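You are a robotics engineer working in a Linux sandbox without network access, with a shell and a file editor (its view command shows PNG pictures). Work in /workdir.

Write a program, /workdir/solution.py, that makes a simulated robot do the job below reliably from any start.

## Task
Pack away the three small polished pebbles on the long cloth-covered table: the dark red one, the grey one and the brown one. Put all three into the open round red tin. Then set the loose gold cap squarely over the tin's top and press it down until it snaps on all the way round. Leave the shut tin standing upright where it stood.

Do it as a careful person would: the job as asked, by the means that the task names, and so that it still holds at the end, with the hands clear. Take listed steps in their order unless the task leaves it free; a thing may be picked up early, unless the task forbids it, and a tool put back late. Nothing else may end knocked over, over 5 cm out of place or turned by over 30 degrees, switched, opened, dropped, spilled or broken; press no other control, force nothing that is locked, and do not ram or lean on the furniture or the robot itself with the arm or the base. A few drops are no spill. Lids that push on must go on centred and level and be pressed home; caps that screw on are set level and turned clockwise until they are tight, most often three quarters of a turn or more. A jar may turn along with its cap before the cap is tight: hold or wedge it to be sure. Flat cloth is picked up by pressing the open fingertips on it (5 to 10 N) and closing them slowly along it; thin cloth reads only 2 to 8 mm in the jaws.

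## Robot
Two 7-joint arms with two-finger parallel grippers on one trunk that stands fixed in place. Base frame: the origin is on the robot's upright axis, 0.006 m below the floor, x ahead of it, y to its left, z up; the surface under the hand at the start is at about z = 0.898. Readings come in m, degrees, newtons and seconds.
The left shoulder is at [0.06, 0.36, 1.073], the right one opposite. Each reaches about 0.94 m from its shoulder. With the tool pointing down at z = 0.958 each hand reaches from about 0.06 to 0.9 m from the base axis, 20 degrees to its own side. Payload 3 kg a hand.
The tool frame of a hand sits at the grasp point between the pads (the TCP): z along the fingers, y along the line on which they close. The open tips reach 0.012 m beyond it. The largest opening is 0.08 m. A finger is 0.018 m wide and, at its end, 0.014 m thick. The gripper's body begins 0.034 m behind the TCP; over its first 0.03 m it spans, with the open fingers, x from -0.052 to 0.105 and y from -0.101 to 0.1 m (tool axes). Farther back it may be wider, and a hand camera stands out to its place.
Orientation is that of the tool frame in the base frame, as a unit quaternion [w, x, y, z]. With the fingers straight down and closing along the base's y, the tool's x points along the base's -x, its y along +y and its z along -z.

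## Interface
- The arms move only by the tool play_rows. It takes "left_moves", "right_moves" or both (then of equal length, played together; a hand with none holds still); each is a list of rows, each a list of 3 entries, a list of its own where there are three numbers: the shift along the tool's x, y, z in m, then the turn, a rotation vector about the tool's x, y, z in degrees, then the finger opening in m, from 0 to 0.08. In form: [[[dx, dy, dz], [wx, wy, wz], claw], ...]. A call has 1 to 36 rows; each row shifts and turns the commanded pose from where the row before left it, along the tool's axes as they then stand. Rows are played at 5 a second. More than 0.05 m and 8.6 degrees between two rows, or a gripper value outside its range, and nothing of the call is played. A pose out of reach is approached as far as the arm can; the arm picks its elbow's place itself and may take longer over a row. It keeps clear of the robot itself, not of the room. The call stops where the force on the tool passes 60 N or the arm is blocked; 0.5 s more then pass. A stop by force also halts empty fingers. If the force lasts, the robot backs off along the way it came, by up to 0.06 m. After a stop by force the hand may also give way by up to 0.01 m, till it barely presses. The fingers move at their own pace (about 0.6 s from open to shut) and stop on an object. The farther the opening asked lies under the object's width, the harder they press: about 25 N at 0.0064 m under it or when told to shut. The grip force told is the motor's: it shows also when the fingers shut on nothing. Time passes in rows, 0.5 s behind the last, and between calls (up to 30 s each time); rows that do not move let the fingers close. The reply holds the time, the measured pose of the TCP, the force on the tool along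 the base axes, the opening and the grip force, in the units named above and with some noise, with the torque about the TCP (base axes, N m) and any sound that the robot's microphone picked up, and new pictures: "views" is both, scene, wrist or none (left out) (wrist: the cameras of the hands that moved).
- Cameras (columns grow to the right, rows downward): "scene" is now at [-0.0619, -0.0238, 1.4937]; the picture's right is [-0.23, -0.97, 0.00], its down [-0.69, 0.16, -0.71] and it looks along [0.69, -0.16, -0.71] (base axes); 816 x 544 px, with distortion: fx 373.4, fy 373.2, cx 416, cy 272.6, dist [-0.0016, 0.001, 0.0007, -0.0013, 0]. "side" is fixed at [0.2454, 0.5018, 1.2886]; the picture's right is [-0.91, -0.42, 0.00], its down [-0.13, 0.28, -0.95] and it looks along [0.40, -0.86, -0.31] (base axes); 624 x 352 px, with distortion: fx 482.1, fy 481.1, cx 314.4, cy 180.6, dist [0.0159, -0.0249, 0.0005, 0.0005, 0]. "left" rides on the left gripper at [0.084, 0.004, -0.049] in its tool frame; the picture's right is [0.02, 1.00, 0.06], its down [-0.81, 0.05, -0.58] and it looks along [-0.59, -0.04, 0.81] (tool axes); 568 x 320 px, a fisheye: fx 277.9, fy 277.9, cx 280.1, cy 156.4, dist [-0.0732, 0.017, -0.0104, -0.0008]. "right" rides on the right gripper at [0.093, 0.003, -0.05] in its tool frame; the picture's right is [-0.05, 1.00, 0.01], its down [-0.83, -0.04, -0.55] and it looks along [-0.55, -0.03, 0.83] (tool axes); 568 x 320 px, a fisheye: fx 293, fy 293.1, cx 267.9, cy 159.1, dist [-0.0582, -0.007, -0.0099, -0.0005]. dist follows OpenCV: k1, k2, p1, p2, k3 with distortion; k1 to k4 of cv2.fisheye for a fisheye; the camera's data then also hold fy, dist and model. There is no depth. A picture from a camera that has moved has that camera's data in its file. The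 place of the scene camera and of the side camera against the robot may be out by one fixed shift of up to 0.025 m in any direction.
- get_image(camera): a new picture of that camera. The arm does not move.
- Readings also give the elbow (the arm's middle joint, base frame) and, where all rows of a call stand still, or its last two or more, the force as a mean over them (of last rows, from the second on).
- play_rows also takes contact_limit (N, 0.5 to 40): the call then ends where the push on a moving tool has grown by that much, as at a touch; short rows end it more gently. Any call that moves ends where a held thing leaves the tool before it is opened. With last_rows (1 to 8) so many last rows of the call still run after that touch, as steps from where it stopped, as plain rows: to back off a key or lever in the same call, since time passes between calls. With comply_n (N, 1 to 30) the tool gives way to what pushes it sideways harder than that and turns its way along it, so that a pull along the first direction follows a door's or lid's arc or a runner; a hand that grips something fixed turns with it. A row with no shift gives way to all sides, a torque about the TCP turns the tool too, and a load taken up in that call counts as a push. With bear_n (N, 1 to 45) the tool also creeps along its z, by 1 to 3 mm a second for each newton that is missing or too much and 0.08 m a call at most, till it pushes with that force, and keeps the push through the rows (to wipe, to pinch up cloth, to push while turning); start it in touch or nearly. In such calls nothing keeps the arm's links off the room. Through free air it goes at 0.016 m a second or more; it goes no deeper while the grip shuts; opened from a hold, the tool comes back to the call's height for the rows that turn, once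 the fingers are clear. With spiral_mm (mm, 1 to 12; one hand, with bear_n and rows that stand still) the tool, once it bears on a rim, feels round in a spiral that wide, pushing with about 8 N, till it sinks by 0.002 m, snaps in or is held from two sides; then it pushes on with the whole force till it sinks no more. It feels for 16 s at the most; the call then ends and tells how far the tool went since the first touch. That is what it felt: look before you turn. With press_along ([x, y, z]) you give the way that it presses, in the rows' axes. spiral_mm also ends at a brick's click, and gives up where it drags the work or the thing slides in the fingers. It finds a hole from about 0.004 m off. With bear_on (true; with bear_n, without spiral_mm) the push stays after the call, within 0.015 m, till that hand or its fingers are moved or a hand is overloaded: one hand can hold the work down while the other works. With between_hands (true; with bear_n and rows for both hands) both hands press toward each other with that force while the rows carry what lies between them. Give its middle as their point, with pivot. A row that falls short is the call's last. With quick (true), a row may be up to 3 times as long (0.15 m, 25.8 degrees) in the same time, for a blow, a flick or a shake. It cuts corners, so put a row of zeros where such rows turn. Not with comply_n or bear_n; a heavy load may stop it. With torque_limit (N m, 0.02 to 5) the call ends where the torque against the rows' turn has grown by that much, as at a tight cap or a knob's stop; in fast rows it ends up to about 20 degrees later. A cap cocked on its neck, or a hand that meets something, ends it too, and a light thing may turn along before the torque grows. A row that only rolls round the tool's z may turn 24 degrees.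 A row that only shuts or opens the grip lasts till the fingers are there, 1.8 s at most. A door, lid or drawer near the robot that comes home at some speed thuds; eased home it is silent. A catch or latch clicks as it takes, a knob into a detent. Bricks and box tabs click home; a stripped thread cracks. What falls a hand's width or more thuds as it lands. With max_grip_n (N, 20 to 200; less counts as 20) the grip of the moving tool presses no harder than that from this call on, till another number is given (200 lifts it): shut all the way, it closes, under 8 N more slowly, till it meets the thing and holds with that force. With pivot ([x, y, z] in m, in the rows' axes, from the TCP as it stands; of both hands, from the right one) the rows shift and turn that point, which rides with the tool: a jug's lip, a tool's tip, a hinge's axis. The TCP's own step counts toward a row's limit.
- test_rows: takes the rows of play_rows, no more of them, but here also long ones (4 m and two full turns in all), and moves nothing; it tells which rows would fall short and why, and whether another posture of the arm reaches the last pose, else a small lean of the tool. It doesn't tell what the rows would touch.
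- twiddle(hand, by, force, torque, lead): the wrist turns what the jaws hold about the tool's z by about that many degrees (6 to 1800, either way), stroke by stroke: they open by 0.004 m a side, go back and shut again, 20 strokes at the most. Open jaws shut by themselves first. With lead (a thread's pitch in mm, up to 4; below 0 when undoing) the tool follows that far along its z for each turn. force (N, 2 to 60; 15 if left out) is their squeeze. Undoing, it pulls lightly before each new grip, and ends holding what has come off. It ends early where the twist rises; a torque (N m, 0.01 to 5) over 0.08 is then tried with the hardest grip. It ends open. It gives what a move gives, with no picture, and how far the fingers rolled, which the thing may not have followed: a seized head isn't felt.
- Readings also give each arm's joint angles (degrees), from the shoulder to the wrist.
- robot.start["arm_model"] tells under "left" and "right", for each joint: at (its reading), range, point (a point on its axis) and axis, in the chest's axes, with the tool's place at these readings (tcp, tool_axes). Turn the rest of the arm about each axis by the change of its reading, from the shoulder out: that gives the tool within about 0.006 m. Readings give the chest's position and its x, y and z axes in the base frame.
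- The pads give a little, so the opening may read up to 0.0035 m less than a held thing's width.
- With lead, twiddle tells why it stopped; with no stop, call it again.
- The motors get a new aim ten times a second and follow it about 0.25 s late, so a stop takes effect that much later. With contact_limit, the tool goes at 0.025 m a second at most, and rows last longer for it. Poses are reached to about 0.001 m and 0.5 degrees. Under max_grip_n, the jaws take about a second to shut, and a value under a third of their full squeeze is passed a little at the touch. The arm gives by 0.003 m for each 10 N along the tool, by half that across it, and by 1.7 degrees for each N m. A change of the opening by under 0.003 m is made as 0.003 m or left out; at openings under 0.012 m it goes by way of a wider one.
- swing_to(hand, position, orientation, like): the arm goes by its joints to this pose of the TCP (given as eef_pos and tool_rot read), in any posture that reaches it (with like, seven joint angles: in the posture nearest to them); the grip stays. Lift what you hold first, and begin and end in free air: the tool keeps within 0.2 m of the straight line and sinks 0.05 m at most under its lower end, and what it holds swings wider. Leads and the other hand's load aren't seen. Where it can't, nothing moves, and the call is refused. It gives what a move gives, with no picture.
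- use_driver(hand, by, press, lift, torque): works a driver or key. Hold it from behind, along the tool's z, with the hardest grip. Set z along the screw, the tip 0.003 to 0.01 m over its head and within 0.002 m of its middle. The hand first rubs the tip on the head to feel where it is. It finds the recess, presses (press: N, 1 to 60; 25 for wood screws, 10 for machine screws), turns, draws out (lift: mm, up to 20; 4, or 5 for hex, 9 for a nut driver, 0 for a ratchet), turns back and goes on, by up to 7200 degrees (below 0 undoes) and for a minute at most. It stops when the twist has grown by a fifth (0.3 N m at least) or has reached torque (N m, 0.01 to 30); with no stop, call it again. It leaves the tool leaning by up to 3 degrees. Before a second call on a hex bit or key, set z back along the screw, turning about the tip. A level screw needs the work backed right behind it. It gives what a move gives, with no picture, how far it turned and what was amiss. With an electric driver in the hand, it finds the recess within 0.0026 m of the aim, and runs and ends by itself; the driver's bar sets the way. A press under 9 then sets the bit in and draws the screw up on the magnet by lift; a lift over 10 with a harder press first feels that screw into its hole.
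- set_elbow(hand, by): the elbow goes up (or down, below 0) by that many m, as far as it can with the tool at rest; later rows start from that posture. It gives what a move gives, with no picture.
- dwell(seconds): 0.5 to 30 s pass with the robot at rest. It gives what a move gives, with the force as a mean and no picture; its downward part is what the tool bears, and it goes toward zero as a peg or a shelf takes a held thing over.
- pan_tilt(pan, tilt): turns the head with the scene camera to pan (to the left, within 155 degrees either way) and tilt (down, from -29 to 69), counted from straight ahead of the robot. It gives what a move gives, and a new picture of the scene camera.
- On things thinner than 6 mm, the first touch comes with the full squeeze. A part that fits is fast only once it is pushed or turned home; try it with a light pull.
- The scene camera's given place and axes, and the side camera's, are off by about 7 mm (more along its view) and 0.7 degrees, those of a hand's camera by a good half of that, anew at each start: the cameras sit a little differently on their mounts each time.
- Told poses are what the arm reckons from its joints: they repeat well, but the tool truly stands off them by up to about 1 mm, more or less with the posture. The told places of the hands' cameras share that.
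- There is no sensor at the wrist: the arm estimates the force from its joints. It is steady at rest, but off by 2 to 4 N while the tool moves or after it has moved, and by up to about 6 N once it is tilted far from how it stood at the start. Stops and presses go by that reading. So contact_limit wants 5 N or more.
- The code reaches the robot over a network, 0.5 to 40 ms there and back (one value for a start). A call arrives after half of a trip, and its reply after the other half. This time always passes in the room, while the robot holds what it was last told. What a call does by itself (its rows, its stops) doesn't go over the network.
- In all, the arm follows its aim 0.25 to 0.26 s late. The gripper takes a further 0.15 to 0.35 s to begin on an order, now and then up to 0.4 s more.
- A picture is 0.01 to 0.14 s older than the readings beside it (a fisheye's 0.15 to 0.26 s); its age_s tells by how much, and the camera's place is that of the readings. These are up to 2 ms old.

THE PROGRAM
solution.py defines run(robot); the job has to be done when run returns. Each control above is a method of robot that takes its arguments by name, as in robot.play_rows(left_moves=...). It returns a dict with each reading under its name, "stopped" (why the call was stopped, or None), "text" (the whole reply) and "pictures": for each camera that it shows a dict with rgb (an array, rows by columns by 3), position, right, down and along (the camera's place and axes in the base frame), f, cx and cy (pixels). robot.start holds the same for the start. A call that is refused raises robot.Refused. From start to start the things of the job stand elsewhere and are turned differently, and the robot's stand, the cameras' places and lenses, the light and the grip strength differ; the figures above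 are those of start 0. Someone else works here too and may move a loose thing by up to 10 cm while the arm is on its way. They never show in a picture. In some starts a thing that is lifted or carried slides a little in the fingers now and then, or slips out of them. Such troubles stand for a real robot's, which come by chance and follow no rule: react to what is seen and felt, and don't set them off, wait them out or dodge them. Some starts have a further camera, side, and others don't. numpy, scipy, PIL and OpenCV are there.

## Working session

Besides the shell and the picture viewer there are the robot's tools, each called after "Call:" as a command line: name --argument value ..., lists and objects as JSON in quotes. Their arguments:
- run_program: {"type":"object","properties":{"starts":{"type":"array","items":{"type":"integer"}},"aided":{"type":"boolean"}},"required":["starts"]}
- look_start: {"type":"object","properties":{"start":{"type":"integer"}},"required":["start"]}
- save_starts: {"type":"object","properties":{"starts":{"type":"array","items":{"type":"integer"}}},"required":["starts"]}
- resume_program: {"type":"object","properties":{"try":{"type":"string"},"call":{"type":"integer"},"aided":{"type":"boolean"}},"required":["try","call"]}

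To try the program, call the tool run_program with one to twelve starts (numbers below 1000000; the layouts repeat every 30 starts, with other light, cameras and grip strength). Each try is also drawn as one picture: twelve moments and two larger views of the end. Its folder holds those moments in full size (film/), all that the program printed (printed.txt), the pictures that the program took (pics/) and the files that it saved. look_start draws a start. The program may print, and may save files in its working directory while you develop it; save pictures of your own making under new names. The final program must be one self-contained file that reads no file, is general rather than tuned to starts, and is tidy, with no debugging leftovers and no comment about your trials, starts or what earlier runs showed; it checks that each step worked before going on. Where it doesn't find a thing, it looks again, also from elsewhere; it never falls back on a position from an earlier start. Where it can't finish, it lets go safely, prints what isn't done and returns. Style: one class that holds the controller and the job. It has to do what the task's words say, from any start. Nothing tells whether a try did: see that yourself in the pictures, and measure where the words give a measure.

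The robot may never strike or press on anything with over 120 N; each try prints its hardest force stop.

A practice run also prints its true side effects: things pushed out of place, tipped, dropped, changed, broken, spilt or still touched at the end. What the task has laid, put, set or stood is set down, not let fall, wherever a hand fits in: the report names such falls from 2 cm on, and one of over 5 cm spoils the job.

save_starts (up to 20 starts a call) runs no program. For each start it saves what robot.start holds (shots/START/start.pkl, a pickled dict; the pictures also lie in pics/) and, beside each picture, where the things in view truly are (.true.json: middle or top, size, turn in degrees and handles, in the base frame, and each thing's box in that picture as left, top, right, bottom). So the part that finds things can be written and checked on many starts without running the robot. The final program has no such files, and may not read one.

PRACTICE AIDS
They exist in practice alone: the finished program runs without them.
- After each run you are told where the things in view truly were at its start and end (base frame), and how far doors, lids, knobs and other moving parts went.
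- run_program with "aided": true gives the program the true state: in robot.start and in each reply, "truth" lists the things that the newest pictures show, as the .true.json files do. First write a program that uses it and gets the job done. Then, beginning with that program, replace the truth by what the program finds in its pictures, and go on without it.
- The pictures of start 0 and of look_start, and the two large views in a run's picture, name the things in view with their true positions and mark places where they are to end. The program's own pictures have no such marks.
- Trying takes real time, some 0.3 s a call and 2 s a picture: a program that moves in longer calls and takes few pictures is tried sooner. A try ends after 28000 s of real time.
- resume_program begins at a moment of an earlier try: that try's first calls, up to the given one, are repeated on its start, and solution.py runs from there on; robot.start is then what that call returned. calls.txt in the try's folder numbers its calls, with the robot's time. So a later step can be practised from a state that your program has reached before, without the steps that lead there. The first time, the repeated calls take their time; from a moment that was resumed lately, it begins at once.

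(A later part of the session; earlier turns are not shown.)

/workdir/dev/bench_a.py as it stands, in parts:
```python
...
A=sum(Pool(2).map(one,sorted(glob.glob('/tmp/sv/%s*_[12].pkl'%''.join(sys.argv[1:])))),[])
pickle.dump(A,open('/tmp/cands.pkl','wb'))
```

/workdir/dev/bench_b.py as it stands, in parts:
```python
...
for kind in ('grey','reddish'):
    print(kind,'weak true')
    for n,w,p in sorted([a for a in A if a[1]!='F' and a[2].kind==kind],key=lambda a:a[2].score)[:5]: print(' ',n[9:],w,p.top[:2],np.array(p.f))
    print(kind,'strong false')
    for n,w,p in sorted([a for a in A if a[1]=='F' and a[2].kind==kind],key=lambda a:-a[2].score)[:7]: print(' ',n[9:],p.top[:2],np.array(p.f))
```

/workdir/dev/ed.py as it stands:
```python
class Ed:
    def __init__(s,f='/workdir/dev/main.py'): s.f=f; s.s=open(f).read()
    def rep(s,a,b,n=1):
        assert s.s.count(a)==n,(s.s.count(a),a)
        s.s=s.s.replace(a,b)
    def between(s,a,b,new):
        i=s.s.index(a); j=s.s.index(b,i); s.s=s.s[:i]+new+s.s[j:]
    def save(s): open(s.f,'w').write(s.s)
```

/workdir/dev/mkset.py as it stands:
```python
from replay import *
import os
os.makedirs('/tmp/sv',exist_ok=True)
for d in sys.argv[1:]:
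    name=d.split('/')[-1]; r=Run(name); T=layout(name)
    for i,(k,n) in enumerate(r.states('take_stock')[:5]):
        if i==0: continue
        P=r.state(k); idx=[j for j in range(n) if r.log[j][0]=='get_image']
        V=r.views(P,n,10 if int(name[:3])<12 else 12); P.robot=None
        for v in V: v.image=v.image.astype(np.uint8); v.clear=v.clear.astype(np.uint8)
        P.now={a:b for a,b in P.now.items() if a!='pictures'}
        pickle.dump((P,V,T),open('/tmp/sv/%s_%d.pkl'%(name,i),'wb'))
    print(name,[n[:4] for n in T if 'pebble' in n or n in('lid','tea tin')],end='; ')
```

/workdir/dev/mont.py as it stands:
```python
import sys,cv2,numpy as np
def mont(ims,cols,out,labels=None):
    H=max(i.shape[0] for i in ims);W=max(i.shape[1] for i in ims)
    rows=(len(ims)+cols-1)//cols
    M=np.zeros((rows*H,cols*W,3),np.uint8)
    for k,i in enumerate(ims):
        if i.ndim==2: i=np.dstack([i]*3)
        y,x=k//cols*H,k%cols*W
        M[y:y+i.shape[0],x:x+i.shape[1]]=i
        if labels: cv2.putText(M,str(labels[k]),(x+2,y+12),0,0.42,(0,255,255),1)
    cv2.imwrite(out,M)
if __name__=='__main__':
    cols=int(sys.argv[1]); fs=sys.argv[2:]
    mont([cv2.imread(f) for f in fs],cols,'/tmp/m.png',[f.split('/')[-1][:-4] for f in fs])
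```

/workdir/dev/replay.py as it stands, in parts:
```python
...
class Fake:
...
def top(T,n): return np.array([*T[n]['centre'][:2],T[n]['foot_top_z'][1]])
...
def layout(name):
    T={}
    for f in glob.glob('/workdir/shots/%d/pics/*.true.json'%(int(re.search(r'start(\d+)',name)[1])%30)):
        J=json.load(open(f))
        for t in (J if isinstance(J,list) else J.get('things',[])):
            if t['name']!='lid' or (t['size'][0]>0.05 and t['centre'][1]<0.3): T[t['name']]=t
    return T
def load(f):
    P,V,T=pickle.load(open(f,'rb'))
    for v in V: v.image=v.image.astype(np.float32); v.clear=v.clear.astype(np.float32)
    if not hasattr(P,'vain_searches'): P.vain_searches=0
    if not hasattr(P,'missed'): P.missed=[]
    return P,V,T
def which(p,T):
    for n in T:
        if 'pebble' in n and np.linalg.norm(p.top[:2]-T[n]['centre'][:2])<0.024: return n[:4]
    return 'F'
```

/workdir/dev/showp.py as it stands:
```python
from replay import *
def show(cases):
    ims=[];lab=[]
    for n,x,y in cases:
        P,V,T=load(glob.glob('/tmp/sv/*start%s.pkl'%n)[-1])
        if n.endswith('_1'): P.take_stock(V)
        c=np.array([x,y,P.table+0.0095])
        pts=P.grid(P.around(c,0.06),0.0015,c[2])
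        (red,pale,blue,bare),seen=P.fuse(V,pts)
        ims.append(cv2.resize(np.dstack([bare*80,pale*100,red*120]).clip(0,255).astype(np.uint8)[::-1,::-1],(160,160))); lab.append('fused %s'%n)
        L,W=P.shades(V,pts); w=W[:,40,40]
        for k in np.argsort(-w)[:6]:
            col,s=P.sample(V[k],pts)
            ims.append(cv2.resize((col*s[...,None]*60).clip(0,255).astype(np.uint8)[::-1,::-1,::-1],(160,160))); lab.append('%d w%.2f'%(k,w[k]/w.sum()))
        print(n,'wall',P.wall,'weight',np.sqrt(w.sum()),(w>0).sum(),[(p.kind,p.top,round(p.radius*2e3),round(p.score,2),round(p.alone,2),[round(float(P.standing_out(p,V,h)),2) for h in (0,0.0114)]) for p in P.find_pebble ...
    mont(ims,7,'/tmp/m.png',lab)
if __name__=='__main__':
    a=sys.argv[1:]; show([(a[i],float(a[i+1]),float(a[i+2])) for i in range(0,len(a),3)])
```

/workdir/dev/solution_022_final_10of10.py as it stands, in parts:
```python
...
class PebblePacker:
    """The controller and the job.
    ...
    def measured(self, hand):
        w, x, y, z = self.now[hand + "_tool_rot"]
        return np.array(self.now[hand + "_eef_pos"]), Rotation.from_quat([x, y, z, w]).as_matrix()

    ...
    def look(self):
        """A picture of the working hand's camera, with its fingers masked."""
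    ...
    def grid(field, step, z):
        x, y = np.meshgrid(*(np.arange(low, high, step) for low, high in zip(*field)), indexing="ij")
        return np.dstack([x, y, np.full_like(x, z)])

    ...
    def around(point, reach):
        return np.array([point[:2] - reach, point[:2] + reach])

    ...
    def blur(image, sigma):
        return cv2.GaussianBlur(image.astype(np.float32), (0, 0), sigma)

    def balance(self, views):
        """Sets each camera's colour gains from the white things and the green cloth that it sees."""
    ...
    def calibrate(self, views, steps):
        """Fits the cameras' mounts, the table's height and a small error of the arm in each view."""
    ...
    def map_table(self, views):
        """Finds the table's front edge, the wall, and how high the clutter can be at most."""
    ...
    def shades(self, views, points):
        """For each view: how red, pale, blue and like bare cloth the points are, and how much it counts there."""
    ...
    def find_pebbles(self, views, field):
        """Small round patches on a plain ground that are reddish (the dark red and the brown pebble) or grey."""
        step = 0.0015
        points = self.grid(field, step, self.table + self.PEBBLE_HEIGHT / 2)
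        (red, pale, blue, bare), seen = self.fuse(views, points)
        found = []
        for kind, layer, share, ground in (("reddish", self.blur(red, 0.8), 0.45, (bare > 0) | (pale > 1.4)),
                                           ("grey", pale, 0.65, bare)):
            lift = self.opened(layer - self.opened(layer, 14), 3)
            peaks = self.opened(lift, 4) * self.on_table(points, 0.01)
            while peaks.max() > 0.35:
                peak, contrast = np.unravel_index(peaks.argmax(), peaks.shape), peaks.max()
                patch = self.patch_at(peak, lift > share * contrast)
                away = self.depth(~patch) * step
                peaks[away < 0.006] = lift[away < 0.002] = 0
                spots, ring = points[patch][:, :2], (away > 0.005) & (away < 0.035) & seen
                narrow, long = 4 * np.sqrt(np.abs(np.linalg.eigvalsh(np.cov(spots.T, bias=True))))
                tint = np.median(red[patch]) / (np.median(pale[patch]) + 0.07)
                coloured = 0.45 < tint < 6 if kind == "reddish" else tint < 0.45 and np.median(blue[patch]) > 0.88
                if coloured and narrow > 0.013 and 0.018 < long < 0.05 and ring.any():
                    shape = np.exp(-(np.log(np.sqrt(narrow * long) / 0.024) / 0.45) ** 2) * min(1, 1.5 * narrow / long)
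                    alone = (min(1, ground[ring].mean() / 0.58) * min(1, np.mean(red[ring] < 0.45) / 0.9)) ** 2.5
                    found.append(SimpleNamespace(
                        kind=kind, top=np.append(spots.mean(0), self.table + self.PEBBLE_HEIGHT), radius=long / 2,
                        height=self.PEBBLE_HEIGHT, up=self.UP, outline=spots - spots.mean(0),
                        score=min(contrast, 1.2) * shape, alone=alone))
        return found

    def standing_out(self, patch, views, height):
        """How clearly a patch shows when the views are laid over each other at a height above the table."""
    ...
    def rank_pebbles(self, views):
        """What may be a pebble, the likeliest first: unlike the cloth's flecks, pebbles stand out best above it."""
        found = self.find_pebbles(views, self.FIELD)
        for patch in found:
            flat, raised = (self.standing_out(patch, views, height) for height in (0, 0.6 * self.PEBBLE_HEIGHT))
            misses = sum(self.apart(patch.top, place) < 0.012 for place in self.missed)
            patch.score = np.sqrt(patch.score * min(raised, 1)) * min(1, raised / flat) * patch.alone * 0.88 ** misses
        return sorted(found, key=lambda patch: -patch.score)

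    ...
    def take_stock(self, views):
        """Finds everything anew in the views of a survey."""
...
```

Call:
run_program --starts '[27,57,87]' --aided true

```text
start 27: the program ran to its end; ended at 129 s after 69 calls; force stops 0; side effects: none; picture: runs/024_start27/film.png
truly, at the start (base frame, m): garnet pebble middle [0.837, 0.01, 0.873], turned -4.0 degrees; tea tin middle [0.662, 0.02, 0.904], turned 75.0 degrees; quartz pebble middle [0.765, 0.172, 0.872], turned 90.0 degrees; jasper pebble middle [0.578, 0.034, 0.872], turned -23.0 degrees; lid middle [0.733, -0.095, 0.871], turned -4.0 degrees; charging pad middle [0.846, -0.24, 0.87], turned 2.0 degrees; wall switch craft lamp rocker middle [0.92, 0.401, 1.197], turned to 5.0 degrees (shut -5.0, open 5.0); wall switch living lamp rocker middle [0.918, 0.431, 1.197], turned to 5.0 degrees (shut -5.0, open 5.0); sewing machine presser foot lever middle [0.779, -0.476, 0.978], slid to 0.0 (shut 0.0, open 0.013); sewing machine start button middle [0.758, -0.509, 1.021], slid to -0.0 (shut 0.0, open 0.003); copper round bell middle [0.882, 0.509, 1.243], turned to -0.0 degrees (shut -14.0, open 14.0); floor heating thermostat plus button middle [0.913, 0.475, 1.168], slid to -0.0 (shut 0.0, open 0.003); floor heating thermostat minus button middle [0.912, 0.499, 1.168], slid to -0.0 (shut 0.0, open 0.003); sewing machine needle bar middle [0.79, -0.51, 0.979], slid to 0.0 (shut 0.0, open 0.018); key ring middle [0.694, 0.495, 0.898], turned -29.0 degrees; charging pad plug middle [0.951, -0.374, 0.984], turned -88.0 degrees
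truly, at the end (base frame, m): garnet pebble middle [0.837, 0.01, 0.873], turned -4.0 degrees; tea tin middle [0.662, 0.02, 0.904], turned 75.0 degrees; quartz pebble middle [0.765, 0.172, 0.872], turned 90.0 degrees; jasper pebble middle [0.578, 0.034, 0.872], turned -23.0 degrees; key ring middle [0.694, 0.495, 0.898], turned -29.0 degrees; book middle [0.719, 0.483, 0.891], turned -64.0 degrees; letter middle [0.794, 0.289, 0.864], its own corners [[0.737, 0.192, 0.864], [0.852, 0.193, 0.864], [0.851, 0.386, 0.864], [0.736, 0.386, 0.864]], 100% lying open; book middle [0.709, 0.505, 0.869], turned -61.0 degrees; book middle [0.713, 0.525, 0.88], turned -57.0 degrees; stiff felt patch middle [0.571, -0.477, 0.865], turned 11.0 degrees; copper round bell middle [0.882, 0.509, 1.243], turned to -0.0 degrees (shut -14.0, open 14.0); wrapped bundle middle [0.89, 0.309, 0.88], turned -7.0 degrees; stiff felt patch middle [0.529, -0.6, 0.865], turned 55.0 degrees; diary middle [0.859, 0.486, 0.873], turned -1.0 degrees; sewing machine start button middle [0.758, -0.509, 1.021], slid to -0.0 (shut 0.0, open 0.003)
truly, parts that move: wall switch craft lamp rocker turns from -5 (shut) to 5 (open) degrees: 5 at the start, 5 to 5 on the way, 5 at the end; wall switch living lamp rocker turns from -5 (shut) to 5 (open) degrees: 5 at the start, 5 to 5 on the way, 5 at the end; sewing machine presser foot lever slides from 0 (shut) to 13 (open) mm: 0 at the start, 0 to 0 on the way, 0 at the end; sewing machine start button slides from 0 (shut) to 3 (open) mm: -0 at the start, -0 to -0 on the way, -0 at the end; copper round bell turns from -14 (shut) to 14 (open) degrees: -0 at the start, -0 to -0 on the way, -0 at the end; floor heating thermostat plus button slides from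 0 (shut) to 3 (open) mm: -0 at the start, -0 to -0 on the way, -0 at the end; floor heating thermostat minus button slides from 0 (shut) to 3 (open) mm: -0 at the start, -0 to -0 on the way, -0 at the end; sewing machine needle bar slides from 0 (shut) to 18 (open) mm: 0 at the start, 0 to 0 on the way, 0 at the end
cpu 29 s, robot 129 s, 69 calls

start 57: the program ran to its end; ended at 127 s after 68 calls; force stops 0; side effects: none; picture: runs/024_start57/film.png
truly, at the start (base frame, m): garnet pebble middle [0.837, 0.009, 0.873], turned -4.0 degrees; tea tin middle [0.662, 0.02, 0.904], turned 75.0 degrees; quartz pebble middle [0.765, 0.171, 0.872], turned 90.0 degrees; jasper pebble middle [0.578, 0.035, 0.872], turned -23.0 degrees; sewing machine start button middle [0.758, -0.509, 1.021], slid to -0.0 (shut 0.0, open 0.003); lid middle [0.733, -0.095, 0.871], turned -4.0 degrees; sewing machine presser foot lever middle [0.779, -0.476, 0.978], slid to 0.0 (shut 0.0, open 0.013); wall switch craft lamp rocker middle [0.92, 0.401, 1.197], turned to 5.0 degrees (shut -5.0, open 5.0); copper round bell middle [0.882, 0.509, 1.243], turned to -0.0 degrees (shut -14.0, open 14.0); sewing machine needle bar middle [0.79, -0.51, 0.979], slid to 0.0 (shut 0.0, open 0.018); wall switch living lamp rocker middle [0.918, 0.431, 1.197], turned to 5.0 degrees (shut -5.0, open 5.0); charging pad middle [0.846, -0.24, 0.87], turned 2.0 degrees; key ring middle [0.694, 0.495, 0.898], turned -29.0 degrees; book middle [0.719, 0.483, 0.891], turned -64.0 degrees; floor heating thermostat plus button middle [0.913, 0.475, 1.168], slid to -0.0 (shut 0.0, open 0.003)
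truly, at the end (base frame, m): garnet pebble middle [0.837, 0.009, 0.873], turned -4.0 degrees; tea tin middle [0.662, 0.02, 0.904], turned 75.0 degrees; quartz pebble middle [0.765, 0.171, 0.872], turned 90.0 degrees; jasper pebble middle [0.578, 0.035, 0.872], turned -23.0 degrees; key ring middle [0.694, 0.495, 0.898], turned -29.0 degrees; book middle [0.719, 0.483, 0.891], turned -64.0 degrees; letter middle [0.794, 0.289, 0.864], its own corners [[0.737, 0.192, 0.864], [0.852, 0.193, 0.864], [0.851, 0.386, 0.864], [0.736, 0.386, 0.864]], 100% lying open; book middle [0.709, 0.505, 0.869], turned -61.0 degrees; book middle [0.713, 0.525, 0.88], turned -57.0 degrees; stiff felt patch middle [0.571, -0.477, 0.865], turned 11.0 degrees; copper round bell middle [0.882, 0.509, 1.243], turned to -0.0 degrees (shut -14.0, open 14.0); wrapped bundle middle [0.89, 0.309, 0.88], turned -7.0 degrees; stiff felt patch middle [0.529, -0.6, 0.865], turned 55.0 degrees; diary middle [0.859, 0.486, 0.873], turned -1.0 degrees; sewing machine start button middle [0.758, -0.509, 1.021], slid to -0.0 (shut 0.0, open 0.003)
truly, parts that move: sewing machine start button slides from 0 (shut) to 3 (open) mm: -0 at the start, -0 to -0 on the way, -0 at the end; sewing machine presser foot lever slides from 0 (shut) to 13 (open) mm: 0 at the start, 0 to 0 on the way, 0 at the end; wall switch craft lamp rocker turns from -5 (shut) to 5 (open) degrees: 5 at the start, 5 to 5 on the way, 5 at the end; copper round bell turns from -14 (shut) to 14 (open) degrees: -0 at the start, -0 to -0 on the way, -0 at the end; sewing machine needle bar slides from 0 (shut) to 18 (open) mm: 0 at the start, 0 to 0 on the way, 0 at the end; wall switch living lamp rocker turns from -5 (shut) to 5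 (open) degrees: 5 at the start, 5 to 5 on the way, 5 at the end; floor heating thermostat plus button slides from 0 (shut) to 3 (open) mm: -0 at the start, -0 to -0 on the way, -0 at the end; floor heating thermostat minus button slides from 0 (shut) to 3 (open) mm: -0 at the start, -0 to -0 on the way, -0 at the end
cpu 29 s, robot 127 s, 68 calls

start 87: the program ran to its end; ended at 126 s after 68 calls; force stops 0; side effects: none; picture: runs/024_start87/film.png
truly, at the start (base frame, m): garnet pebble middle [0.837, 0.009, 0.873], turned -4.0 degrees; tea tin middle [0.662, 0.02, 0.904], turned 75.0 degrees; quartz pebble middle [0.765, 0.171, 0.872], turned 90.0 degrees; jasper pebble middle [0.577, 0.035, 0.872], turned -23.0 degrees; wall switch craft lamp rocker middle [0.92, 0.401, 1.197], turned to 5.0 degrees (shut -5.0, open 5.0); key ring middle [0.694, 0.495, 0.898], turned -29.0 degrees; wall switch living lamp rocker middle [0.919, 0.431, 1.197], turned to 5.0 degrees (shut -5.0, open 5.0); book middle [0.719, 0.483, 0.891], turned -64.0 degrees; copper round bell middle [0.882, 0.509, 1.243], turned to -0.0 degrees (shut -14.0, open 14.0); sewing machine start button middle [0.758, -0.509, 1.021], slid to -0.0 (shut 0.0, open 0.003); letter middle [0.794, 0.289, 0.864], its own corners [[0.737, 0.192, 0.864], [0.852, 0.192, 0.864], [0.851, 0.386, 0.864], [0.736, 0.386, 0.864]], 100% lying open; book middle [0.709, 0.505, 0.869], turned -61.0 degrees; book middle [0.713, 0.525, 0.88], turned -57.0 degrees; sewing machine presser foot lever middle [0.779, -0.476, 0.978], slid to 0.0 (shut 0.0, open 0.013); lid middle [0.733, -0.095, 0.871], turned -4.0 degrees; stiff felt patch middle [0.571, -0.477, 0.865], turned 11.0 degrees
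truly, at the end (base frame, m): garnet pebble middle [0.837, 0.009, 0.873], turned -4.0 degrees; tea tin middle [0.662, 0.02, 0.904], turned 75.0 degrees; quartz pebble middle [0.765, 0.171, 0.872], turned 90.0 degrees; jasper pebble middle [0.577, 0.035, 0.872], turned -23.0 degrees; key ring middle [0.694, 0.495, 0.898], turned -29.0 degrees; book middle [0.719, 0.483, 0.891], turned -64.0 degrees; letter middle [0.794, 0.289, 0.864], its own corners [[0.737, 0.192, 0.864], [0.852, 0.192, 0.864], [0.851, 0.386, 0.864], [0.736, 0.386, 0.864]], 100% lying open; book middle [0.709, 0.505, 0.869], turned -61.0 degrees; wall switch craft lamp rocker middle [0.92, 0.401, 1.197], turned to 5.0 degrees (shut -5.0, open 5.0); book middle [0.713, 0.525, 0.88], turned -57.0 degrees; wall switch living lamp rocker middle [0.919, 0.431, 1.197], turned to 5.0 degrees (shut -5.0, open 5.0); stiff felt patch middle [0.571, -0.477, 0.865], turned 11.0 degrees; copper round bell middle [0.882, 0.509, 1.243], turned to -0.0 degrees (shut -14.0, open 14.0); wrapped bundle middle [0.89, 0.309, 0.88], turned -7.0 degrees; stiff felt patch middle [0.529, -0.6, 0.865], turned 55.0 degrees; diary middle [0.859, 0.486, 0.873], turned -1.0 degrees
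truly, parts that move: wall switch craft lamp rocker turns from -5 (shut) to 5 (open) degrees: 5 at the start, 5 to 5 on the way, 5 at the end; wall switch living lamp rocker turns from -5 (shut) to 5 (open) degrees: 5 at the start, 5 to 5 on the way, 5 at the end; copper round bell turns from -14 (shut) to 14 (open) degrees: -0 at the start, -0 to -0 on the way, -0 at the end; sewing machine start button slides from 0 (shut) to 3 (open) mm: -0 at the start, -0 to -0 on the way, -0 at the end; sewing machine presser foot lever slides from 0 (shut) to 13 (open) mm: 0 at the start, 0 to 0 on the way, 0 at the end; large round bell turns from -14 (shut) to 14 (open) degrees: 0 at the start, 0 to 0 on the way, 0 at the end; sewing machine needle bar slides from 0 (shut) to 18 (open) mm: 0 at the start, 0 to 0 on the way, 0 at the end
cpu 29 s, robot 126 s, 68 calls
```

```bash
cd /workdir && cp dev/main.py solution.py; grep -h -E "^[gr]\[" runs/024_*/trace.txt | sed -E 's/  +/ /g; s/\[ /[/g'; cd dev && ../py mkset.py ../runs/024_* ../runs/017_* ../runs/021_* ../runs/020_* >/dev/null 2>&1; ls /tmp/sv | wc -l; ../py showp.py 27_1 0.765 0.172 57_1 0.765 0.172 87_1 0.765 0.172
```

```text
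r[0.578 0.033]1.09 r[0.834 0.008]1.09 g[0.765 0.17 ]0.43 r[0.877 0.607]0.36 r[0.805 0.612]0.30 g[0.679 0.148]0.27 g[0.603 0.126]0.26
r[0.578 0.033]1.09 r[0.834 0.007]1.09 g[0.765 0.17 ]0.43 r[0.877 0.607]0.36 r[0.805 0.612]0.30 g[0.679 0.148]0.27 g[0.603 0.126]0.26
r[0.578 0.033]1.09 r[0.835 0.008]1.07 g[0.765 0.171]0.40 r[0.806 0.612]0.28 g[0.602 0.125]0.28 g[0.679 0.148]0.24 g[0.664 0.398]0.22
r[0.576 0.035]1.09 r[0.833 0.008]1.03 g[0.765 0.172]0.40 g[0.678 0.148]0.28 g[0.602 0.127]0.26 r[0.803 0.612]0.21 g[0.664 0.399]0.21
r[0.576 0.035]1.09 r[0.833 0.008]1.03 g[0.765 0.172]0.40 g[0.678 0.148]0.28 g[0.602 0.127]0.26 g[0.664 0.399]0.21 r[0.803 0.612]0.21
r[0.577 0.035]1.09 r[0.833 0.008]1.06 g[0.765 0.171]0.39 r[0.879 0.609]0.30 g[0.601 0.127]0.27 g[0.678 0.149]0.26 r[0.799 -0.172]0.26
r[0.577 0.034]1.10 r[0.835 0.006]1.04 g[0.766 0.17 ]0.50 r[0.871 0.607]0.32 r[0.806 0.612]0.26 r[0.805 -0.316]0.21 g[0.831 0.555]0.21
r[0.577 0.034]1.10 r[0.835 0.006]1.04 g[0.766 0.17 ]0.50 r[0.871 0.607]0.32 r[0.806 0.612]0.26 g[0.831 0.555]0.21 r[0.534 0.43 ]0.15
r[0.577 0.034]1.09 r[0.835 0.006]1.03 g[0.765 0.169]0.57 r[0.888 -0.313]0.17 g[0.916 -0.521]0.16 r[0.534 0.431]0.15 r[0.81 -0.177]0.14
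126
27_1 wall [1.   0.04 0.93] weight 1417.944094575857 7 [('grey', array([0.77, 0.17, 0.88]), 28, np.float64(1.18), np.float32(0.49), [0.51, 0.66])]
57_1 wall [1.   0.04 0.93] weight 1176.4276331765261 6 [('grey', array([0.77, 0.17, 0.88]), 29, np.float64(1.14), np.float32(0.5), [0.47, 0.62])]
87_1 wall [1.   0.04 0.94] weight 1261.1627846850845 6 [('grey', array([0.77, 0.17, 0.88]), 28, np.float64(1.2), np.float32(0.53), [0.61, 0.69])]
```

View /tmp/m.png

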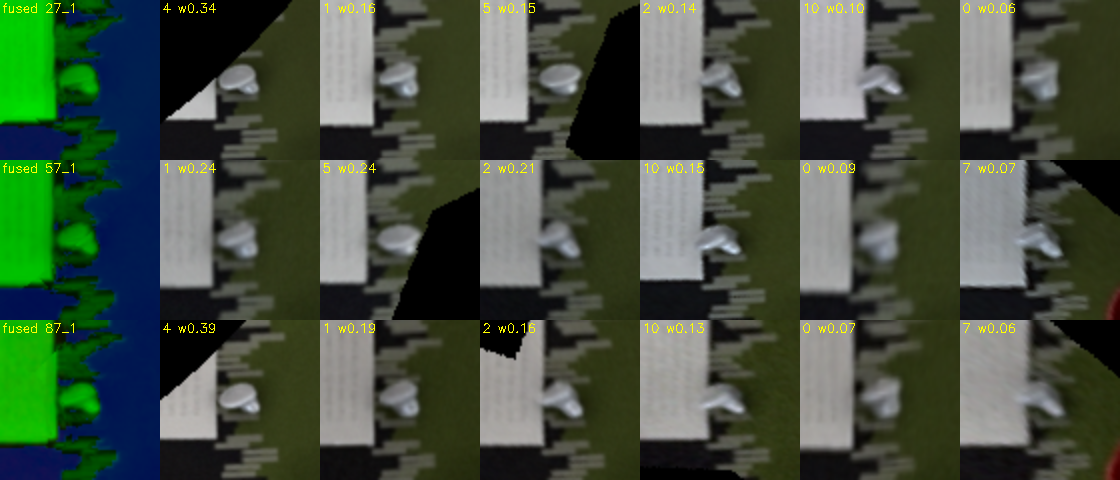

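```bash
cd /workdir && cat runs/022_start27/pics/$(ls runs/022_start27/pics | grep json | sed -n 9p) | head -c 700; echo; ls runs/022_start27/pics | grep png | tr '\n' ' ' | sed 's/.png//g' | head -c 1500; echo; nproc; ls /tmp/sv | tr '\n' ' ' | sed 's/_start/_/g; s/.pkl//g'
```

```text
{"position": [0.3805, 0.2343, 1.2283], "right": [-0.0023, 0.9987, -0.0505], "down": [0.9123, 0.0227, 0.409], "along": [0.4097, -0.0451, -0.9111], "f": 274.1, "cx": 280.8, "cy": 169.1, "fy": 274.1, "dist": [-0.0221, 0.0074, -0.0117, 0.0003], "model": "fisheye", "age_s": 0.215}
000_left 000_right 000_scene 000_side 002_right 004_left 007_left 009_right 013_left 015_left 018_left 020_left 023_left 025_left 030_right 032_right 035_right 037_right 040_right 042_right 055_left 061_left 074_left 078_left 087_left 092_left 106_left 109_left 120_left 122_left 124_left 127_left 129_left 131_left 136_right 138_right 140_right 142_right 145_right 147_right 152_right 154_right 156_right 158_right 161_right 163_right 167_left 169_left 172_left 174_left 176_left 178_left 183_left 185_left 187_left 189_left 192_left 194_left 198_right 200_right 202_right 205_right 207_right 209_right 214_right 216_right 218_right 220_right 222_right 225_right 229_left 231_left 233_left 235_left 238_left 240_left 243_left 248_left 259_left 263_left 272_left 274_left 276_left 279_left 281_left 283_left 287_right 289_right 291_right 293_right 296_right 298_right 301_right 305_right 315_right 317_right 329_right 335_right 354_right 
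2
008_0_1 008_0_2 010_12_1 010_12_2 010_12_3 010_2_1 010_2_2 010_4_1 010_4_2 010_6_1 010_6_2 010_7_1 010_7_2 011_31_1 011_31_2 011_31_3 011_31_4 011_33_1 011_33_2 011_33_3 011_35_1 011_35_2 011_35_3 011_38_1 011_38_2 011_38_3 011_39_1 011_39_2 011_39_3 011_40_1 011_40_2 011_40_3 011_41_1 011_41_2 011_41_3 011_41_4 011_42_1 011_42_2 011_42_3 011_42_4 011_43_1 011_43_2 011_43_3 011_45_1 011_45_2 011_45_3 011_46_1 011_46_2 011_46_3 011_49_1 011_49_2 011_49_3 014_72_1 014_72_2 014_77_1 014_77_2 014_77_3 014_77_4 017_65_1 017_65_2 017_66_1 017_66_2 017_66_3 017_68_1 017_68_2 017_70_1 017_70_2 017_73_1 017_73_2 017_73_3 017_75_1 017_75_2 017_76_1 017_76_2 017_92_1 017_92_2 020_101_1 020_101_2 020_101_3 020_103_1 020_103_2 020_103_3 020_108_1 020_108_2 020_108_3 020_90_1 020_90_2 020_90_3 020_90_4 020_93_1 020_93_2 020_93_3 020_97_1 020_97_2 020_97_3 021_100_1 021_100_2 021_101_1 021_101_2 021_102_1 021_102_2 021_104_1 021_104_2 021_107_1 021_107_2 021_107_3 021_109_1 021_109_2 021_91_1 021_91_2 021_94_1 021_94_2 021_95_1 021_95_2 021_96_1 021_96_2 021_98_1 021_98_2 021_99_1 021_99_2 024_27_1 024_27_2 024_57_1 024_57_2 024_87_1 024_87_2 
```

```bash
cd /workdir/dev && cat > mkset2.py <<'EOF'
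from replay import *
from multiprocessing import Pool
cv2.setNumThreads(1)
def one(d):
    name = d.split('/')[-1]; s = int(name.split('start')[1]); T = layout(name)
    R = Fake(); R.start = pickle.load(open('/workdir/shots/%d/start.pkl' % s, 'rb')); P = PebblePacker(R)
    cam = lambda p: (np.array(p['position']), Rotation.from_matrix(np.column_stack([p[k] for k in ('right', 'down', 'along')])).as_matrix())
    rel = {}
    for h in P.SIDES:
        (cp, ca), (tp, ta) = cam(R.start['pictures'][h]), P.measured(h); rel[h] = (tp - cp) @ ca, ca.T @ ta
    V = []
    for f in sorted(glob.glob(d + '/pics/*.png')):
        n, h = f.split('/')[-1][:-4].split('_')
        if int(n) == 0: continue
        p = json.load(open(f[:-3] + 'json')); p['rgb'] = cv2.imread(f)[..., ::-1]; cp, ca = cam(p)
        x, y, z, w = Rotation.from_matrix(ca @ rel[h][1]).as_quat()
        P.now = {h + '_eef_pos': cp + ca @ rel[h][0], h + '_tool_rot': (w, x, y, z), h + '_grip_width': 0.08}
        P.hand = h; R.r = {'pictures': {h: p}}; v = P.look(); v.tcp = P.now[h + '_eef_pos']; V.append(v)
    P.table = V[4].tcp[2] - 0.3
    firsts = [i for i, v in enumerate(V[:-11]) if i > 3 and abs(abs(v.tcp[1]) - 0.24) < 0.004 and abs(v.tcp[2] - P.table - 0.3) < 0.015 and abs(V[i + 6].tcp[1] + v.tcp[1]) < 0.006]
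    S = []
    for i in firsts:
        if not S or i >= S[-1] + 12: S.append(i)
    W = V[4:16]; P.balance(W); P.calibrate(W, (0.003, 0.0025, 0.0015, 0.0012)); P.take_stock(W); P.robot = None
    for v in V: v.image = v.image.astype(np.uint8); v.clear = v.clear.astype(np.uint8)
    for k, i in enumerate(S): pickle.dump((P, V[i:i + 12], T), open('/tmp/sv/%s_%d.pkl' % (name, k + 1), 'wb'))
    return name, S, [n[:4] for n in T if 'pebble' in n]
print(Pool(2).map(one, sorted(glob.glob('/workdir/runs/' + sys.argv[1]))))
EOF
time ../py mkset2.py '022_*'; sed -n 42,50p replay.py
```

```text
[('022_start20', [4, 28], ['garn', 'quar', 'jasp']), ('022_start21', [4, 28], ['garn', 'quar', 'jasp']), ('022_start22', [4, 28], ['garn', 'quar', 'jasp']), ('022_start23', [4, 28], ['garn', 'quar', 'jasp']), ('022_start24', [4, 28], ['garn', 'quar', 'jasp']), ('022_start25', [4, 28], ['garn', 'quar', 'jasp']), ('022_start26', [4, 28], ['garn', 'quar', 'jasp']), ('022_start27', [4, 24, 36, 48, 60, 76], ['garn', 'quar', 'jasp']), ('022_start28', [4, 28], ['garn', 'quar', 'jasp']), ('022_start29', [4], ['garn', 'quar', 'jasp'])]
def which(p,T):
    for n in T:
        if 'pebble' in n and np.linalg.norm(p.top[:2]-T[n]['centre'][:2])<0.024: return n[:4]
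    return 'F'
real	1m47.041s
user	3m3.810s
sys	0m6.161s
```

```bash
cd /workdir/dev && cat > bench_c.py <<'EOF'
from replay import *
import inspect, textwrap, main
from multiprocessing import Pool
cv2.setNumThreads(1)
src = textwrap.dedent(inspect.getsource(PebblePacker.find_pebbles)).replace('alone=alone', 'alone=alone, contrast=contrast, shape=shape, blue=np.median(blue[patch]), pale=np.median(pale[patch]), tint=tint, bare=bare[ring].mean(), ground=ground[ring].mean(), white=np.mean(pale[ring] > 1.4), dim=np.mean((bare[ring] > 0) | (pale[ring] < 0.7 * np.median(pale[patch]))), nored=np.mean(red[ring] < 0.45), narrow=narrow, long=long')
exec(src, vars(main)); PebblePacker.find_pebbles = main.find_pebbles
def one(f):
    A = []; P, V, T = load(f); n = f[8:-4]
    if n.endswith('_1') and n[:3] < '022' or '42' in n: P.take_stock(V)
    else: P.map_table(V)
    for p in P.rank_pebbles(V):
        w = which(p, T)
        if w != 'F' and not (n.endswith('_1') or n[:3] == '024' or '022_start27' in n and w == 'quar' and n[-1] < '6'): w = '?'
        if w != 'F' and (w == 'quar') != (p.kind == 'grey'): w = '?'
        p.flat, p.raised, p.high = (P.standing_out(p, V, h) for h in (0, 0.0114, 0.03))
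        pts = P.grid(P.around(p.top, 0.045), 0.002, P.table); L, W = P.shades(V, pts); c = len(pts) // 2
        p.views, p.detail = (W[:, c, c] > 0).sum(), np.sqrt(W[:, c, c].sum()) / 1000
        ring = np.linalg.norm(pts[..., :2] - p.top[:2], axis=-1); ring = (ring > 0.025) & (ring < 0.045)
        g = np.log(L['grey'] + 0.5); m = (g * W).sum(0) / (W.sum(0) + 1e-9)
        p.rough = (np.abs(g - m) * W)[:, ring].sum() / (W[:, ring].sum() + 1e-9)
        A.append((n, w, p))
    return A
A = sum(Pool(2).map(one, sorted(f for f in glob.glob('/tmp/sv/*.pkl') if f[-5] in '12' or '022' in f)), [])
pickle.dump(A, open('/tmp/cands.pkl', 'wb')); print(len(A))
EOF
cat > bench_d.py <<'EOF'
from replay import *
A = pickle.load(open('/tmp/cands.pkl', 'rb'))
K = 'score contrast shape pale blue tint bare white dim nored flat raised high views detail rough'.split()
def row(n, w, p): print(n.replace('_start', '_')[1:].ljust(9), w[:1], '%.2f %5.2f' % tuple(p.top[:2]), ' '.join('%5.2f' % getattr(p, k) for k in K))
def report(kinds=('grey', 'reddish'), nt=8, nf=12):
    print(' ' * 23 + ' '.join(k[:5].rjust(5) for k in K))
    for kind in kinds:
        print(kind, 'weak true'); seen = {}
        for a in sorted([a for a in A if a[1] not in 'F?' and a[2].kind == kind], key=lambda a: a[2].score):
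            l = int(a[0].split('start')[1].split('_')[0]) % 30; seen[l] = seen.get(l, 0) + 1
            if seen[l] <= 2 and sum(min(v, 2) for v in seen.values()) <= nt: row(*a)
        print(kind, 'strong false')
        for a in sorted([a for a in A if a[1] == 'F' and a[2].kind == kind], key=lambda a: -a[2].score)[:nf]: row(*a)
if __name__ == '__main__': report()
EOF
time ../py bench_c.py; ../py bench_d.py
```

```text
2728
                       score contr shape  pale  blue  tint  bare white   dim nored  flat raise  high views detai rough
grey weak true
24_57_2   q 0.76  0.17  0.39  1.11  1.00  1.46  1.02  0.00  0.43  0.25  0.72  1.00  0.44  0.63  0.28  6.00  1.09  0.07
24_27_2   q 0.76  0.17  0.40  1.14  1.00  1.52  1.02  0.00  0.42  0.27  0.72  1.00  0.50  0.67  0.28  6.00  1.07  0.05
11_43_1   q 0.63 -0.11  0.70  0.75  0.99  1.18  1.00  0.00  1.00  0.00  1.00  1.00  0.39  0.66  0.27  9.00  1.82  0.02
11_31_1   q 0.45 -0.25  0.75  0.79  0.88  1.30  0.98  0.00  0.98  0.00  0.99  1.00  0.44  0.80  0.37  8.00  1.44  0.04
14_77_1   q 0.80  0.20  0.75  0.98  0.95  1.37  1.02  0.00  0.79  0.00  1.00  1.00  0.41  0.59  0.29  7.00  1.09  0.06
21_107_1  q 0.80  0.20  0.76  1.05  0.89  1.32  0.99  0.00  0.77  0.00  1.00  1.00  0.45  0.61  0.24  7.00  1.03  0.07
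14_72_1   q 0.76  0.24  0.76  1.18  0.96  1.39  1.02  0.00  0.64  0.28  0.70  1.00  0.63  0.59  0.17  7.00  1.07  0.03
10_7_1    q 0.86  0.08  0.76  0.90  0.98  1.31  0.98  0.00  0.97  0.00  1.00  0.99  0.45  0.66  0.11  7.00  0.99  0.05
grey strong false
22_27_1   F 0.86  0.60  0.64  0.95  1.00  1.20  0.88  0.00  0.65  0.04  0.90  0.88  0.45  0.49  0.61  1.00  0.22  0.02
22_26_2   F 0.82 -0.61  0.49  0.62  0.76  1.56  1.02  0.04  0.72  0.09  0.83  0.98  0.48  0.52  0.23  2.00  0.28  0.07
22_25_1   F 0.94  0.51  0.49  1.04  0.84  1.36  0.91  0.00  0.51  0.01  0.85  0.95  0.25  0.52  0.44  3.00  0.20  0.07
10_12_2   F 0.88  0.17  0.46  0.87  1.00  2.06  0.96  0.08  0.50  0.34  0.66  1.00  0.55  0.55  0.00  4.00  0.60  0.04
20_108_2  F 0.90  0.54  0.45  1.91  0.93  2.14  1.13  0.00  0.44  0.00  1.00  0.94  0.30  0.76  0.00  2.00  0.21  0.18
22_26_1   F 0.82 -0.61  0.42  0.57  0.60  1.52  0.99  0.08  0.73  0.07  0.85  0.98  0.48  0.52  0.21  2.00  0.29  0.08
17_68_1   F 0.80  0.60  0.42  0.95  0.85  1.20  0.88  0.00  0.51  0.01  0.85  1.00  0.40  0.43  0.69  2.00  0.27  0.09
11_41_2   F 0.78  0.20  0.41  0.43  0.76  1.81  0.94  0.07  0.59  0.29  0.71  1.00  0.66  0.60  0.20  5.00  1.07  0.03
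11_39_2   F 0.59  0.03  0.41  0.69  1.00  0.99  0.89  0.00  0.83  0.00  0.93  1.00  0.46  0.37  0.21 10.00  2.25  0.06
20_97_2   F 0.66  0.44  0.41  0.87  1.00  1.14  0.90  0.00  0.65  0.00  0.82  1.00  0.35  0.29  0.21  4.00  0.95  0.02
11_43_2   F 0.68  0.04  0.41  0.74  0.95  0.99  0.90  0.00  0.91  0.00  0.95  1.00  0.47  0.37  0.16  8.00  1.68  0.03
10_6_2    F 0.68  0.15  0.40  0.74  0.93  1.06  0.89  0.00  0.92  0.00  0.97  1.00  0.47  0.38  0.18  6.00  1.44  0.03
reddish weak true
10_12_1   j 0.73  0.41  0.73  1.72  0.54  0.90  0.67  1.46  0.61  0.00  0.78  1.00  0.48  0.81  0.32  5.00  0.59  0.03
21_102_1  g 0.58 -0.22  0.85  0.81  0.97  0.69  0.75  1.35  1.00  0.00  1.00  1.00  0.66  0.93  0.41  9.00  1.87  0.03
14_77_1   j 0.47  0.30  0.92  1.27  0.89  0.68  0.67  1.56  0.68  0.00  0.70  1.00  0.70  0.79  0.76  6.00  1.46  0.04
22_22_1   j 0.61  0.31  0.94  1.62  0.81  0.70  0.63  1.92  0.97  0.00  0.98  1.00  0.77  0.90  0.54  9.00  1.49  0.05
22_21_1   j 0.74  0.17  0.95  2.10  0.75  0.84  0.62  2.22  0.71  0.14  0.77  1.00  0.95  1.15  1.01  7.00  1.36  0.05
20_93_1   g 0.63 -0.18  0.97  1.16  0.85  0.83  0.76  1.52  1.00  0.00  1.00  1.00  0.82  0.96  0.26  9.00  1.83  0.02
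11_33_1   g 0.63 -0.18  1.00  1.17  0.85  0.77  0.73  1.66  1.00  0.00  1.00  1.00  0.80  1.05  0.40  9.00  1.86  0.03
22_26_1   j 0.51  0.08  1.00  1.89  0.83  0.67  0.56  2.48  0.84  0.01  0.85  1.00  0.85  1.05  0.90  9.00  2.17  0.03
reddish strong false
11_45_2   F 0.94  0.58  0.70  1.53  0.91  0.52  0.59  4.03  0.41  0.19  0.48  0.86  0.23  0.58  0.06  3.00  0.17  0.38
21_104_1  F 0.81  0.61  0.68  1.39  0.86  0.46  0.59  4.75  0.81  0.00  0.87  0.82  0.64  0.72  0.49  2.00  0.28  0.04
10_2_2    F 0.79  0.61  0.57  2.05  0.55  0.26  0.47  5.98  0.62  0.00  0.62  0.88  0.25  0.57  0.45  4.00  0.31  0.15
10_12_1   F 0.69  0.53  0.54  2.31  0.48  0.40  0.30  5.21  0.48  0.18  0.48  0.80  0.82  0.90  0.01  2.00  0.40  0.06
20_97_2   F 0.63  0.52  0.53  2.97  0.85  0.46  0.31  5.87  0.54  0.02  0.59  0.72  1.49  1.67  0.42  3.00  0.59  0.05
20_101_1  F 0.42  0.45  0.51  1.06  0.83  0.44  0.71  2.40  0.48  0.00  0.49  0.99  0.84  0.83  0.76  3.00  0.89  0.04
17_92_2   F 0.79  0.61  0.50  1.49  0.55  0.18  0.34  5.67  0.62  0.00  0.62  0.87  0.13  0.45  0.44  2.00  0.27  0.12
22_26_2   F 0.94  0.50  0.47  0.65  0.97  0.79  0.62  0.74  0.61  0.05  0.67  0.97  0.30  0.36  0.12  4.00  0.41  0.18
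17_75_1   F 0.68  0.35  0.46  1.29  0.66  0.35  0.31  4.09  0.49  0.00  0.54  0.83  0.64  0.93  0.49  8.00  1.16  0.10
08_0_1    F 0.63  0.37  0.44  1.20  0.91  0.50  0.45  3.38  0.55  0.00  0.61  0.68  0.70  0.96  0.50  7.00  1.00  0.07
17_70_1   F 0.52  0.54  0.44  1.92  0.77  0.45  0.35  4.51  0.49  0.00  0.51  0.78  1.11  1.34  0.49  4.00  0.82  0.09
20_108_1  F 0.67  0.34  0.44  1.55  0.97  0.44  0.39  3.56  0.43  0.00  0.48  0.86  0.71  0.99  0.50  9.00  1.34  0.07
real	6m51.518s
user	12m41.066s
sys	0m23.256s
```

```bash
cd /workdir && cat > /tmp/e5.py <<'EOF'
import sys; sys.path.insert(0,'/workdir/dev')
from ed import Ed
e=Ed()
e.rep('''        """Small round patches on a plain ground that are reddish (the dark red and the brown pebble) or grey."""
''','''        """Small round patches amid cloth or paper that are reddish (the dark red and the brown pebble) or grey."""
''')
e.rep('''        for kind, layer, share, ground in (("reddish", self.blur(red, 0.8), 0.45, (bare > 0) | (pale > 1.4)),
                                           ("grey", pale, 0.65, bare)):
''','''        for kind, layer, share in (("reddish", self.blur(red, 0.8), 0.45), ("grey", pale, 0.65)):
''')
e.rep('''                coloured = 0.45 < tint < 6 if kind == "reddish" else tint < 0.45 and np.median(blue[patch]) > 0.88
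''','''                neutral = np.interp(np.median(blue[patch]), (0.87, 0.88, 0.96), (0, 0.5, 1))
                coloured = 0.45 < tint < 6 if kind == "reddish" else neutral * (tint < 0.45)
''')
e.rep('''                    alone = (min(1, ground[ring].mean() / 0.58)''','''                    ground = (bare > 0) | (pale > max(1.4, 1.1 * np.median(pale[patch])))
                    alone = (min(1, ground[ring].mean() / 0.58)''')
e.rep("score=min(contrast, 1.2) * shape, alone=alone","score=min(contrast, 1.2) * shape * coloured, alone=alone")
e.rep('''            patch.score = np.sqrt(patch.score * min(raised, 1)) * min(1, raised / flat) * patch.alone * 0.88 ** misses
''','''            sharp = min(1, np.sqrt(self.shades(views, patch.top[None, None])[1].sum()) / 700)
            patch.score = (np.sqrt(patch.score * min(raised, 1) * sharp) * min(1, raised / flat) * patch.alone
                           * 0.88 ** misses)
''')
e.save()
EOF
python3 /tmp/e5.py && cd dev && time ../py bench_c.py; ../py bench_d.py
```

```text
3036
                       score contr shape  pale  blue  tint  bare white   dim nored  flat raise  high views detai rough
grey weak true
11_43_1   q 0.63 -0.11  0.70  0.75  0.99  1.18  1.00  0.00  1.00  0.00  1.00  1.00  0.39  0.66  0.27  9.00  1.82  0.02
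11_31_1   q 0.45 -0.25  0.75  0.79  0.88  1.30  0.98  0.00  0.98  0.00  0.99  1.00  0.44  0.80  0.37  8.00  1.44  0.04
14_77_1   q 0.80  0.20  0.75  0.98  0.95  1.37  1.02  0.00  0.79  0.00  1.00  1.00  0.41  0.59  0.29  7.00  1.09  0.06
21_107_1  q 0.80  0.20  0.76  1.05  0.89  1.32  0.99  0.00  0.77  0.00  1.00  1.00  0.45  0.61  0.24  7.00  1.03  0.07
14_72_1   q 0.76  0.24  0.76  1.18  0.96  1.39  1.02  0.00  0.64  0.28  0.70  1.00  0.63  0.59  0.17  7.00  1.07  0.03
10_7_1    q 0.86  0.08  0.76  0.90  0.98  1.31  0.98  0.00  0.97  0.00  1.00  0.99  0.45  0.66  0.11  7.00  0.99  0.05
21_91_1   q 0.45 -0.26  0.77  0.94  0.80  1.40  0.99  0.00  0.97  0.00  1.00  1.00  0.54  0.78  0.35  9.00  1.60  0.09
21_100_1  q 0.48  0.30  0.77  1.11  0.90  1.30  1.04  0.00  0.92  0.00  0.99  1.00  0.50  0.60  0.42  8.00  1.42  0.05
grey strong false
10_12_1   F 0.89  0.17  0.46  0.64  0.86  1.99  0.96  0.08  0.55  0.34  0.66  1.00  0.66  0.55  0.00  6.00  0.88  0.04
10_12_2   F 0.88  0.17  0.42  0.87  1.00  2.06  0.96  0.08  0.50  0.34  0.66  1.00  0.55  0.55  0.00  4.00  0.60  0.04
11_41_2   F 0.78  0.20  0.38  0.43  0.76  1.81  0.94  0.07  0.59  0.29  0.71  1.00  0.66  0.60  0.20  5.00  1.07  0.03
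17_66_1   F 0.75  0.41  0.37  0.86  0.80  2.19  0.97  0.06  0.61  0.28  0.72  1.00  0.70  0.46  0.36  8.00  0.89  0.04
11_46_2   F 0.86  0.19  0.35  0.58  0.92  1.95  0.95  0.13  0.53  0.33  0.67  1.00  0.69  0.58  0.03  5.00  0.80  0.03
17_76_2   F 0.86  0.37  0.35  0.62  1.00  1.52  0.94  0.09  0.35  0.30  0.69  1.00  0.47  0.39  0.24  4.00  0.56  0.09
08_0_2    F 0.82  0.24  0.34  0.51  0.99  1.33  0.93  0.13  0.23  0.32  0.58  1.00  0.47  0.45  0.00  4.00  0.60  0.07
21_94_1   F 0.82  0.36  0.34  0.75  0.87  3.02  0.98  0.00  0.41  0.44  0.62  0.99  0.65  0.74  0.63  7.00  0.80  0.14
11_39_2   F 0.76  0.27  0.33  0.80  0.52  1.97  0.98  0.03  0.63  0.32  0.68  1.00  0.66  0.49  0.33  5.00  0.78  0.05
21_94_2   F 0.77  0.45  0.33  0.70  0.96  1.21  0.93  0.07  0.25  0.34  0.50  0.98  0.55  0.39  0.27  7.00  0.71  0.07
11_35_2   F 0.90 -0.33  0.33  1.31  1.00  1.79  0.96  0.03  0.29  0.48  0.51  1.00  0.32  0.42  0.53  1.00  0.16  0.03
20_97_2   F 0.66  0.44  0.33  0.87  1.00  1.14  0.90  0.00  0.65  0.00  0.82  1.00  0.35  0.29  0.21  4.00  0.95  0.02
reddish weak true
10_12_1   j 0.73  0.41  0.63  1.72  0.54  0.90  0.67  1.46  0.61  0.00  0.78  1.00  0.48  0.81  0.32  5.00  0.59  0.03
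21_102_1  g 0.58 -0.22  0.85  0.81  0.97  0.69  0.75  1.35  1.00  0.00  1.00  1.00  0.66  0.93  0.41  9.00  1.87  0.03
14_77_1   j 0.47  0.30  0.92  1.27  0.89  0.68  0.67  1.56  0.68  0.00  0.70  1.00  0.70  0.79  0.76  6.00  1.46  0.04
22_22_1   j 0.61  0.31  0.94  1.62  0.81  0.70  0.63  1.92  0.97  0.00  0.98  1.00  0.77  0.90  0.54  9.00  1.49  0.05
22_21_1   j 0.74  0.17  0.95  2.10  0.75  0.84  0.62  2.22  0.71  0.14  0.77  1.00  0.95  1.15  1.01  7.00  1.36  0.05
20_93_1   g 0.63 -0.18  0.97  1.16  0.85  0.83  0.76  1.52  1.00  0.00  1.00  1.00  0.82  0.96  0.26  9.00  1.83  0.02
11_33_1   g 0.63 -0.18  1.00  1.17  0.85  0.77  0.73  1.66  1.00  0.00  1.00  1.00  0.80  1.05  0.40  9.00  1.86  0.03
22_26_1   j 0.51  0.08  1.00  1.89  0.83  0.67  0.56  2.48  0.84  0.01  0.85  1.00  0.85  1.05  0.90  9.00  2.17  0.03
reddish strong false
20_97_2   F 0.63  0.52  0.48  2.97  0.85  0.46  0.31  5.87  0.54  0.02  0.59  0.72  1.49  1.67  0.42  3.00  0.59  0.05
20_101_1  F 0.42  0.45  0.48  1.06  0.83  0.44  0.71  2.40  0.48  0.00  0.49  0.99  0.84  0.83  0.76  3.00  0.89  0.04
17_75_1   F 0.68  0.35  0.46  1.29  0.66  0.35  0.31  4.09  0.49  0.00  0.54  0.83  0.64  0.93  0.49  8.00  1.16  0.10
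08_0_1    F 0.63  0.37  0.44  1.20  0.91  0.50  0.45  3.38  0.55  0.00  0.61  0.68  0.70  0.96  0.50  7.00  1.00  0.07
17_70_1   F 0.52  0.54  0.44  1.92  0.77  0.45  0.35  4.51  0.49  0.00  0.51  0.78  1.11  1.34  0.49  4.00  0.82  0.09
20_108_1  F 0.67  0.34  0.44  1.55  0.97  0.44  0.39  3.56  0.43  0.00  0.48  0.86  0.71  0.99  0.50  9.00  1.34  0.07
17_75_2   F 0.68  0.35  0.43  1.18  0.51  0.38  0.32  3.95  0.49  0.00  0.59  0.85  0.64  0.95  0.44  9.00  1.14  0.12
21_104_1  F 0.81  0.61  0.43  1.39  0.86  0.46  0.59  4.75  0.81  0.00  0.87  0.82  0.64  0.72  0.49  2.00  0.28  0.04
22_29_1   F 0.44  0.42  0.41  0.72  0.87  0.46  0.73  1.76  0.48  0.01  0.49  0.98  0.61  0.66  0.57  4.00  1.03  0.04
21_109_1  F 0.47  0.42  0.40  0.51  0.81  0.45  0.73  1.38  0.53  0.00  0.54  0.98  0.70  0.67  0.50  4.00  1.09  0.03
10_12_1   F 0.69  0.53  0.40  2.31  0.48  0.40  0.30  5.21  0.48  0.18  0.48  0.80  0.82  0.90  0.01  2.00  0.40  0.06
22_27_3   F 0.63  0.51  0.38  1.13  0.86  0.53  0.41  3.52  0.46  0.03  0.57  0.73  0.88  0.96  0.62  4.00  0.78  0.10
real	6m53.871s
user	12m49.068s
sys	0m21.729s
```

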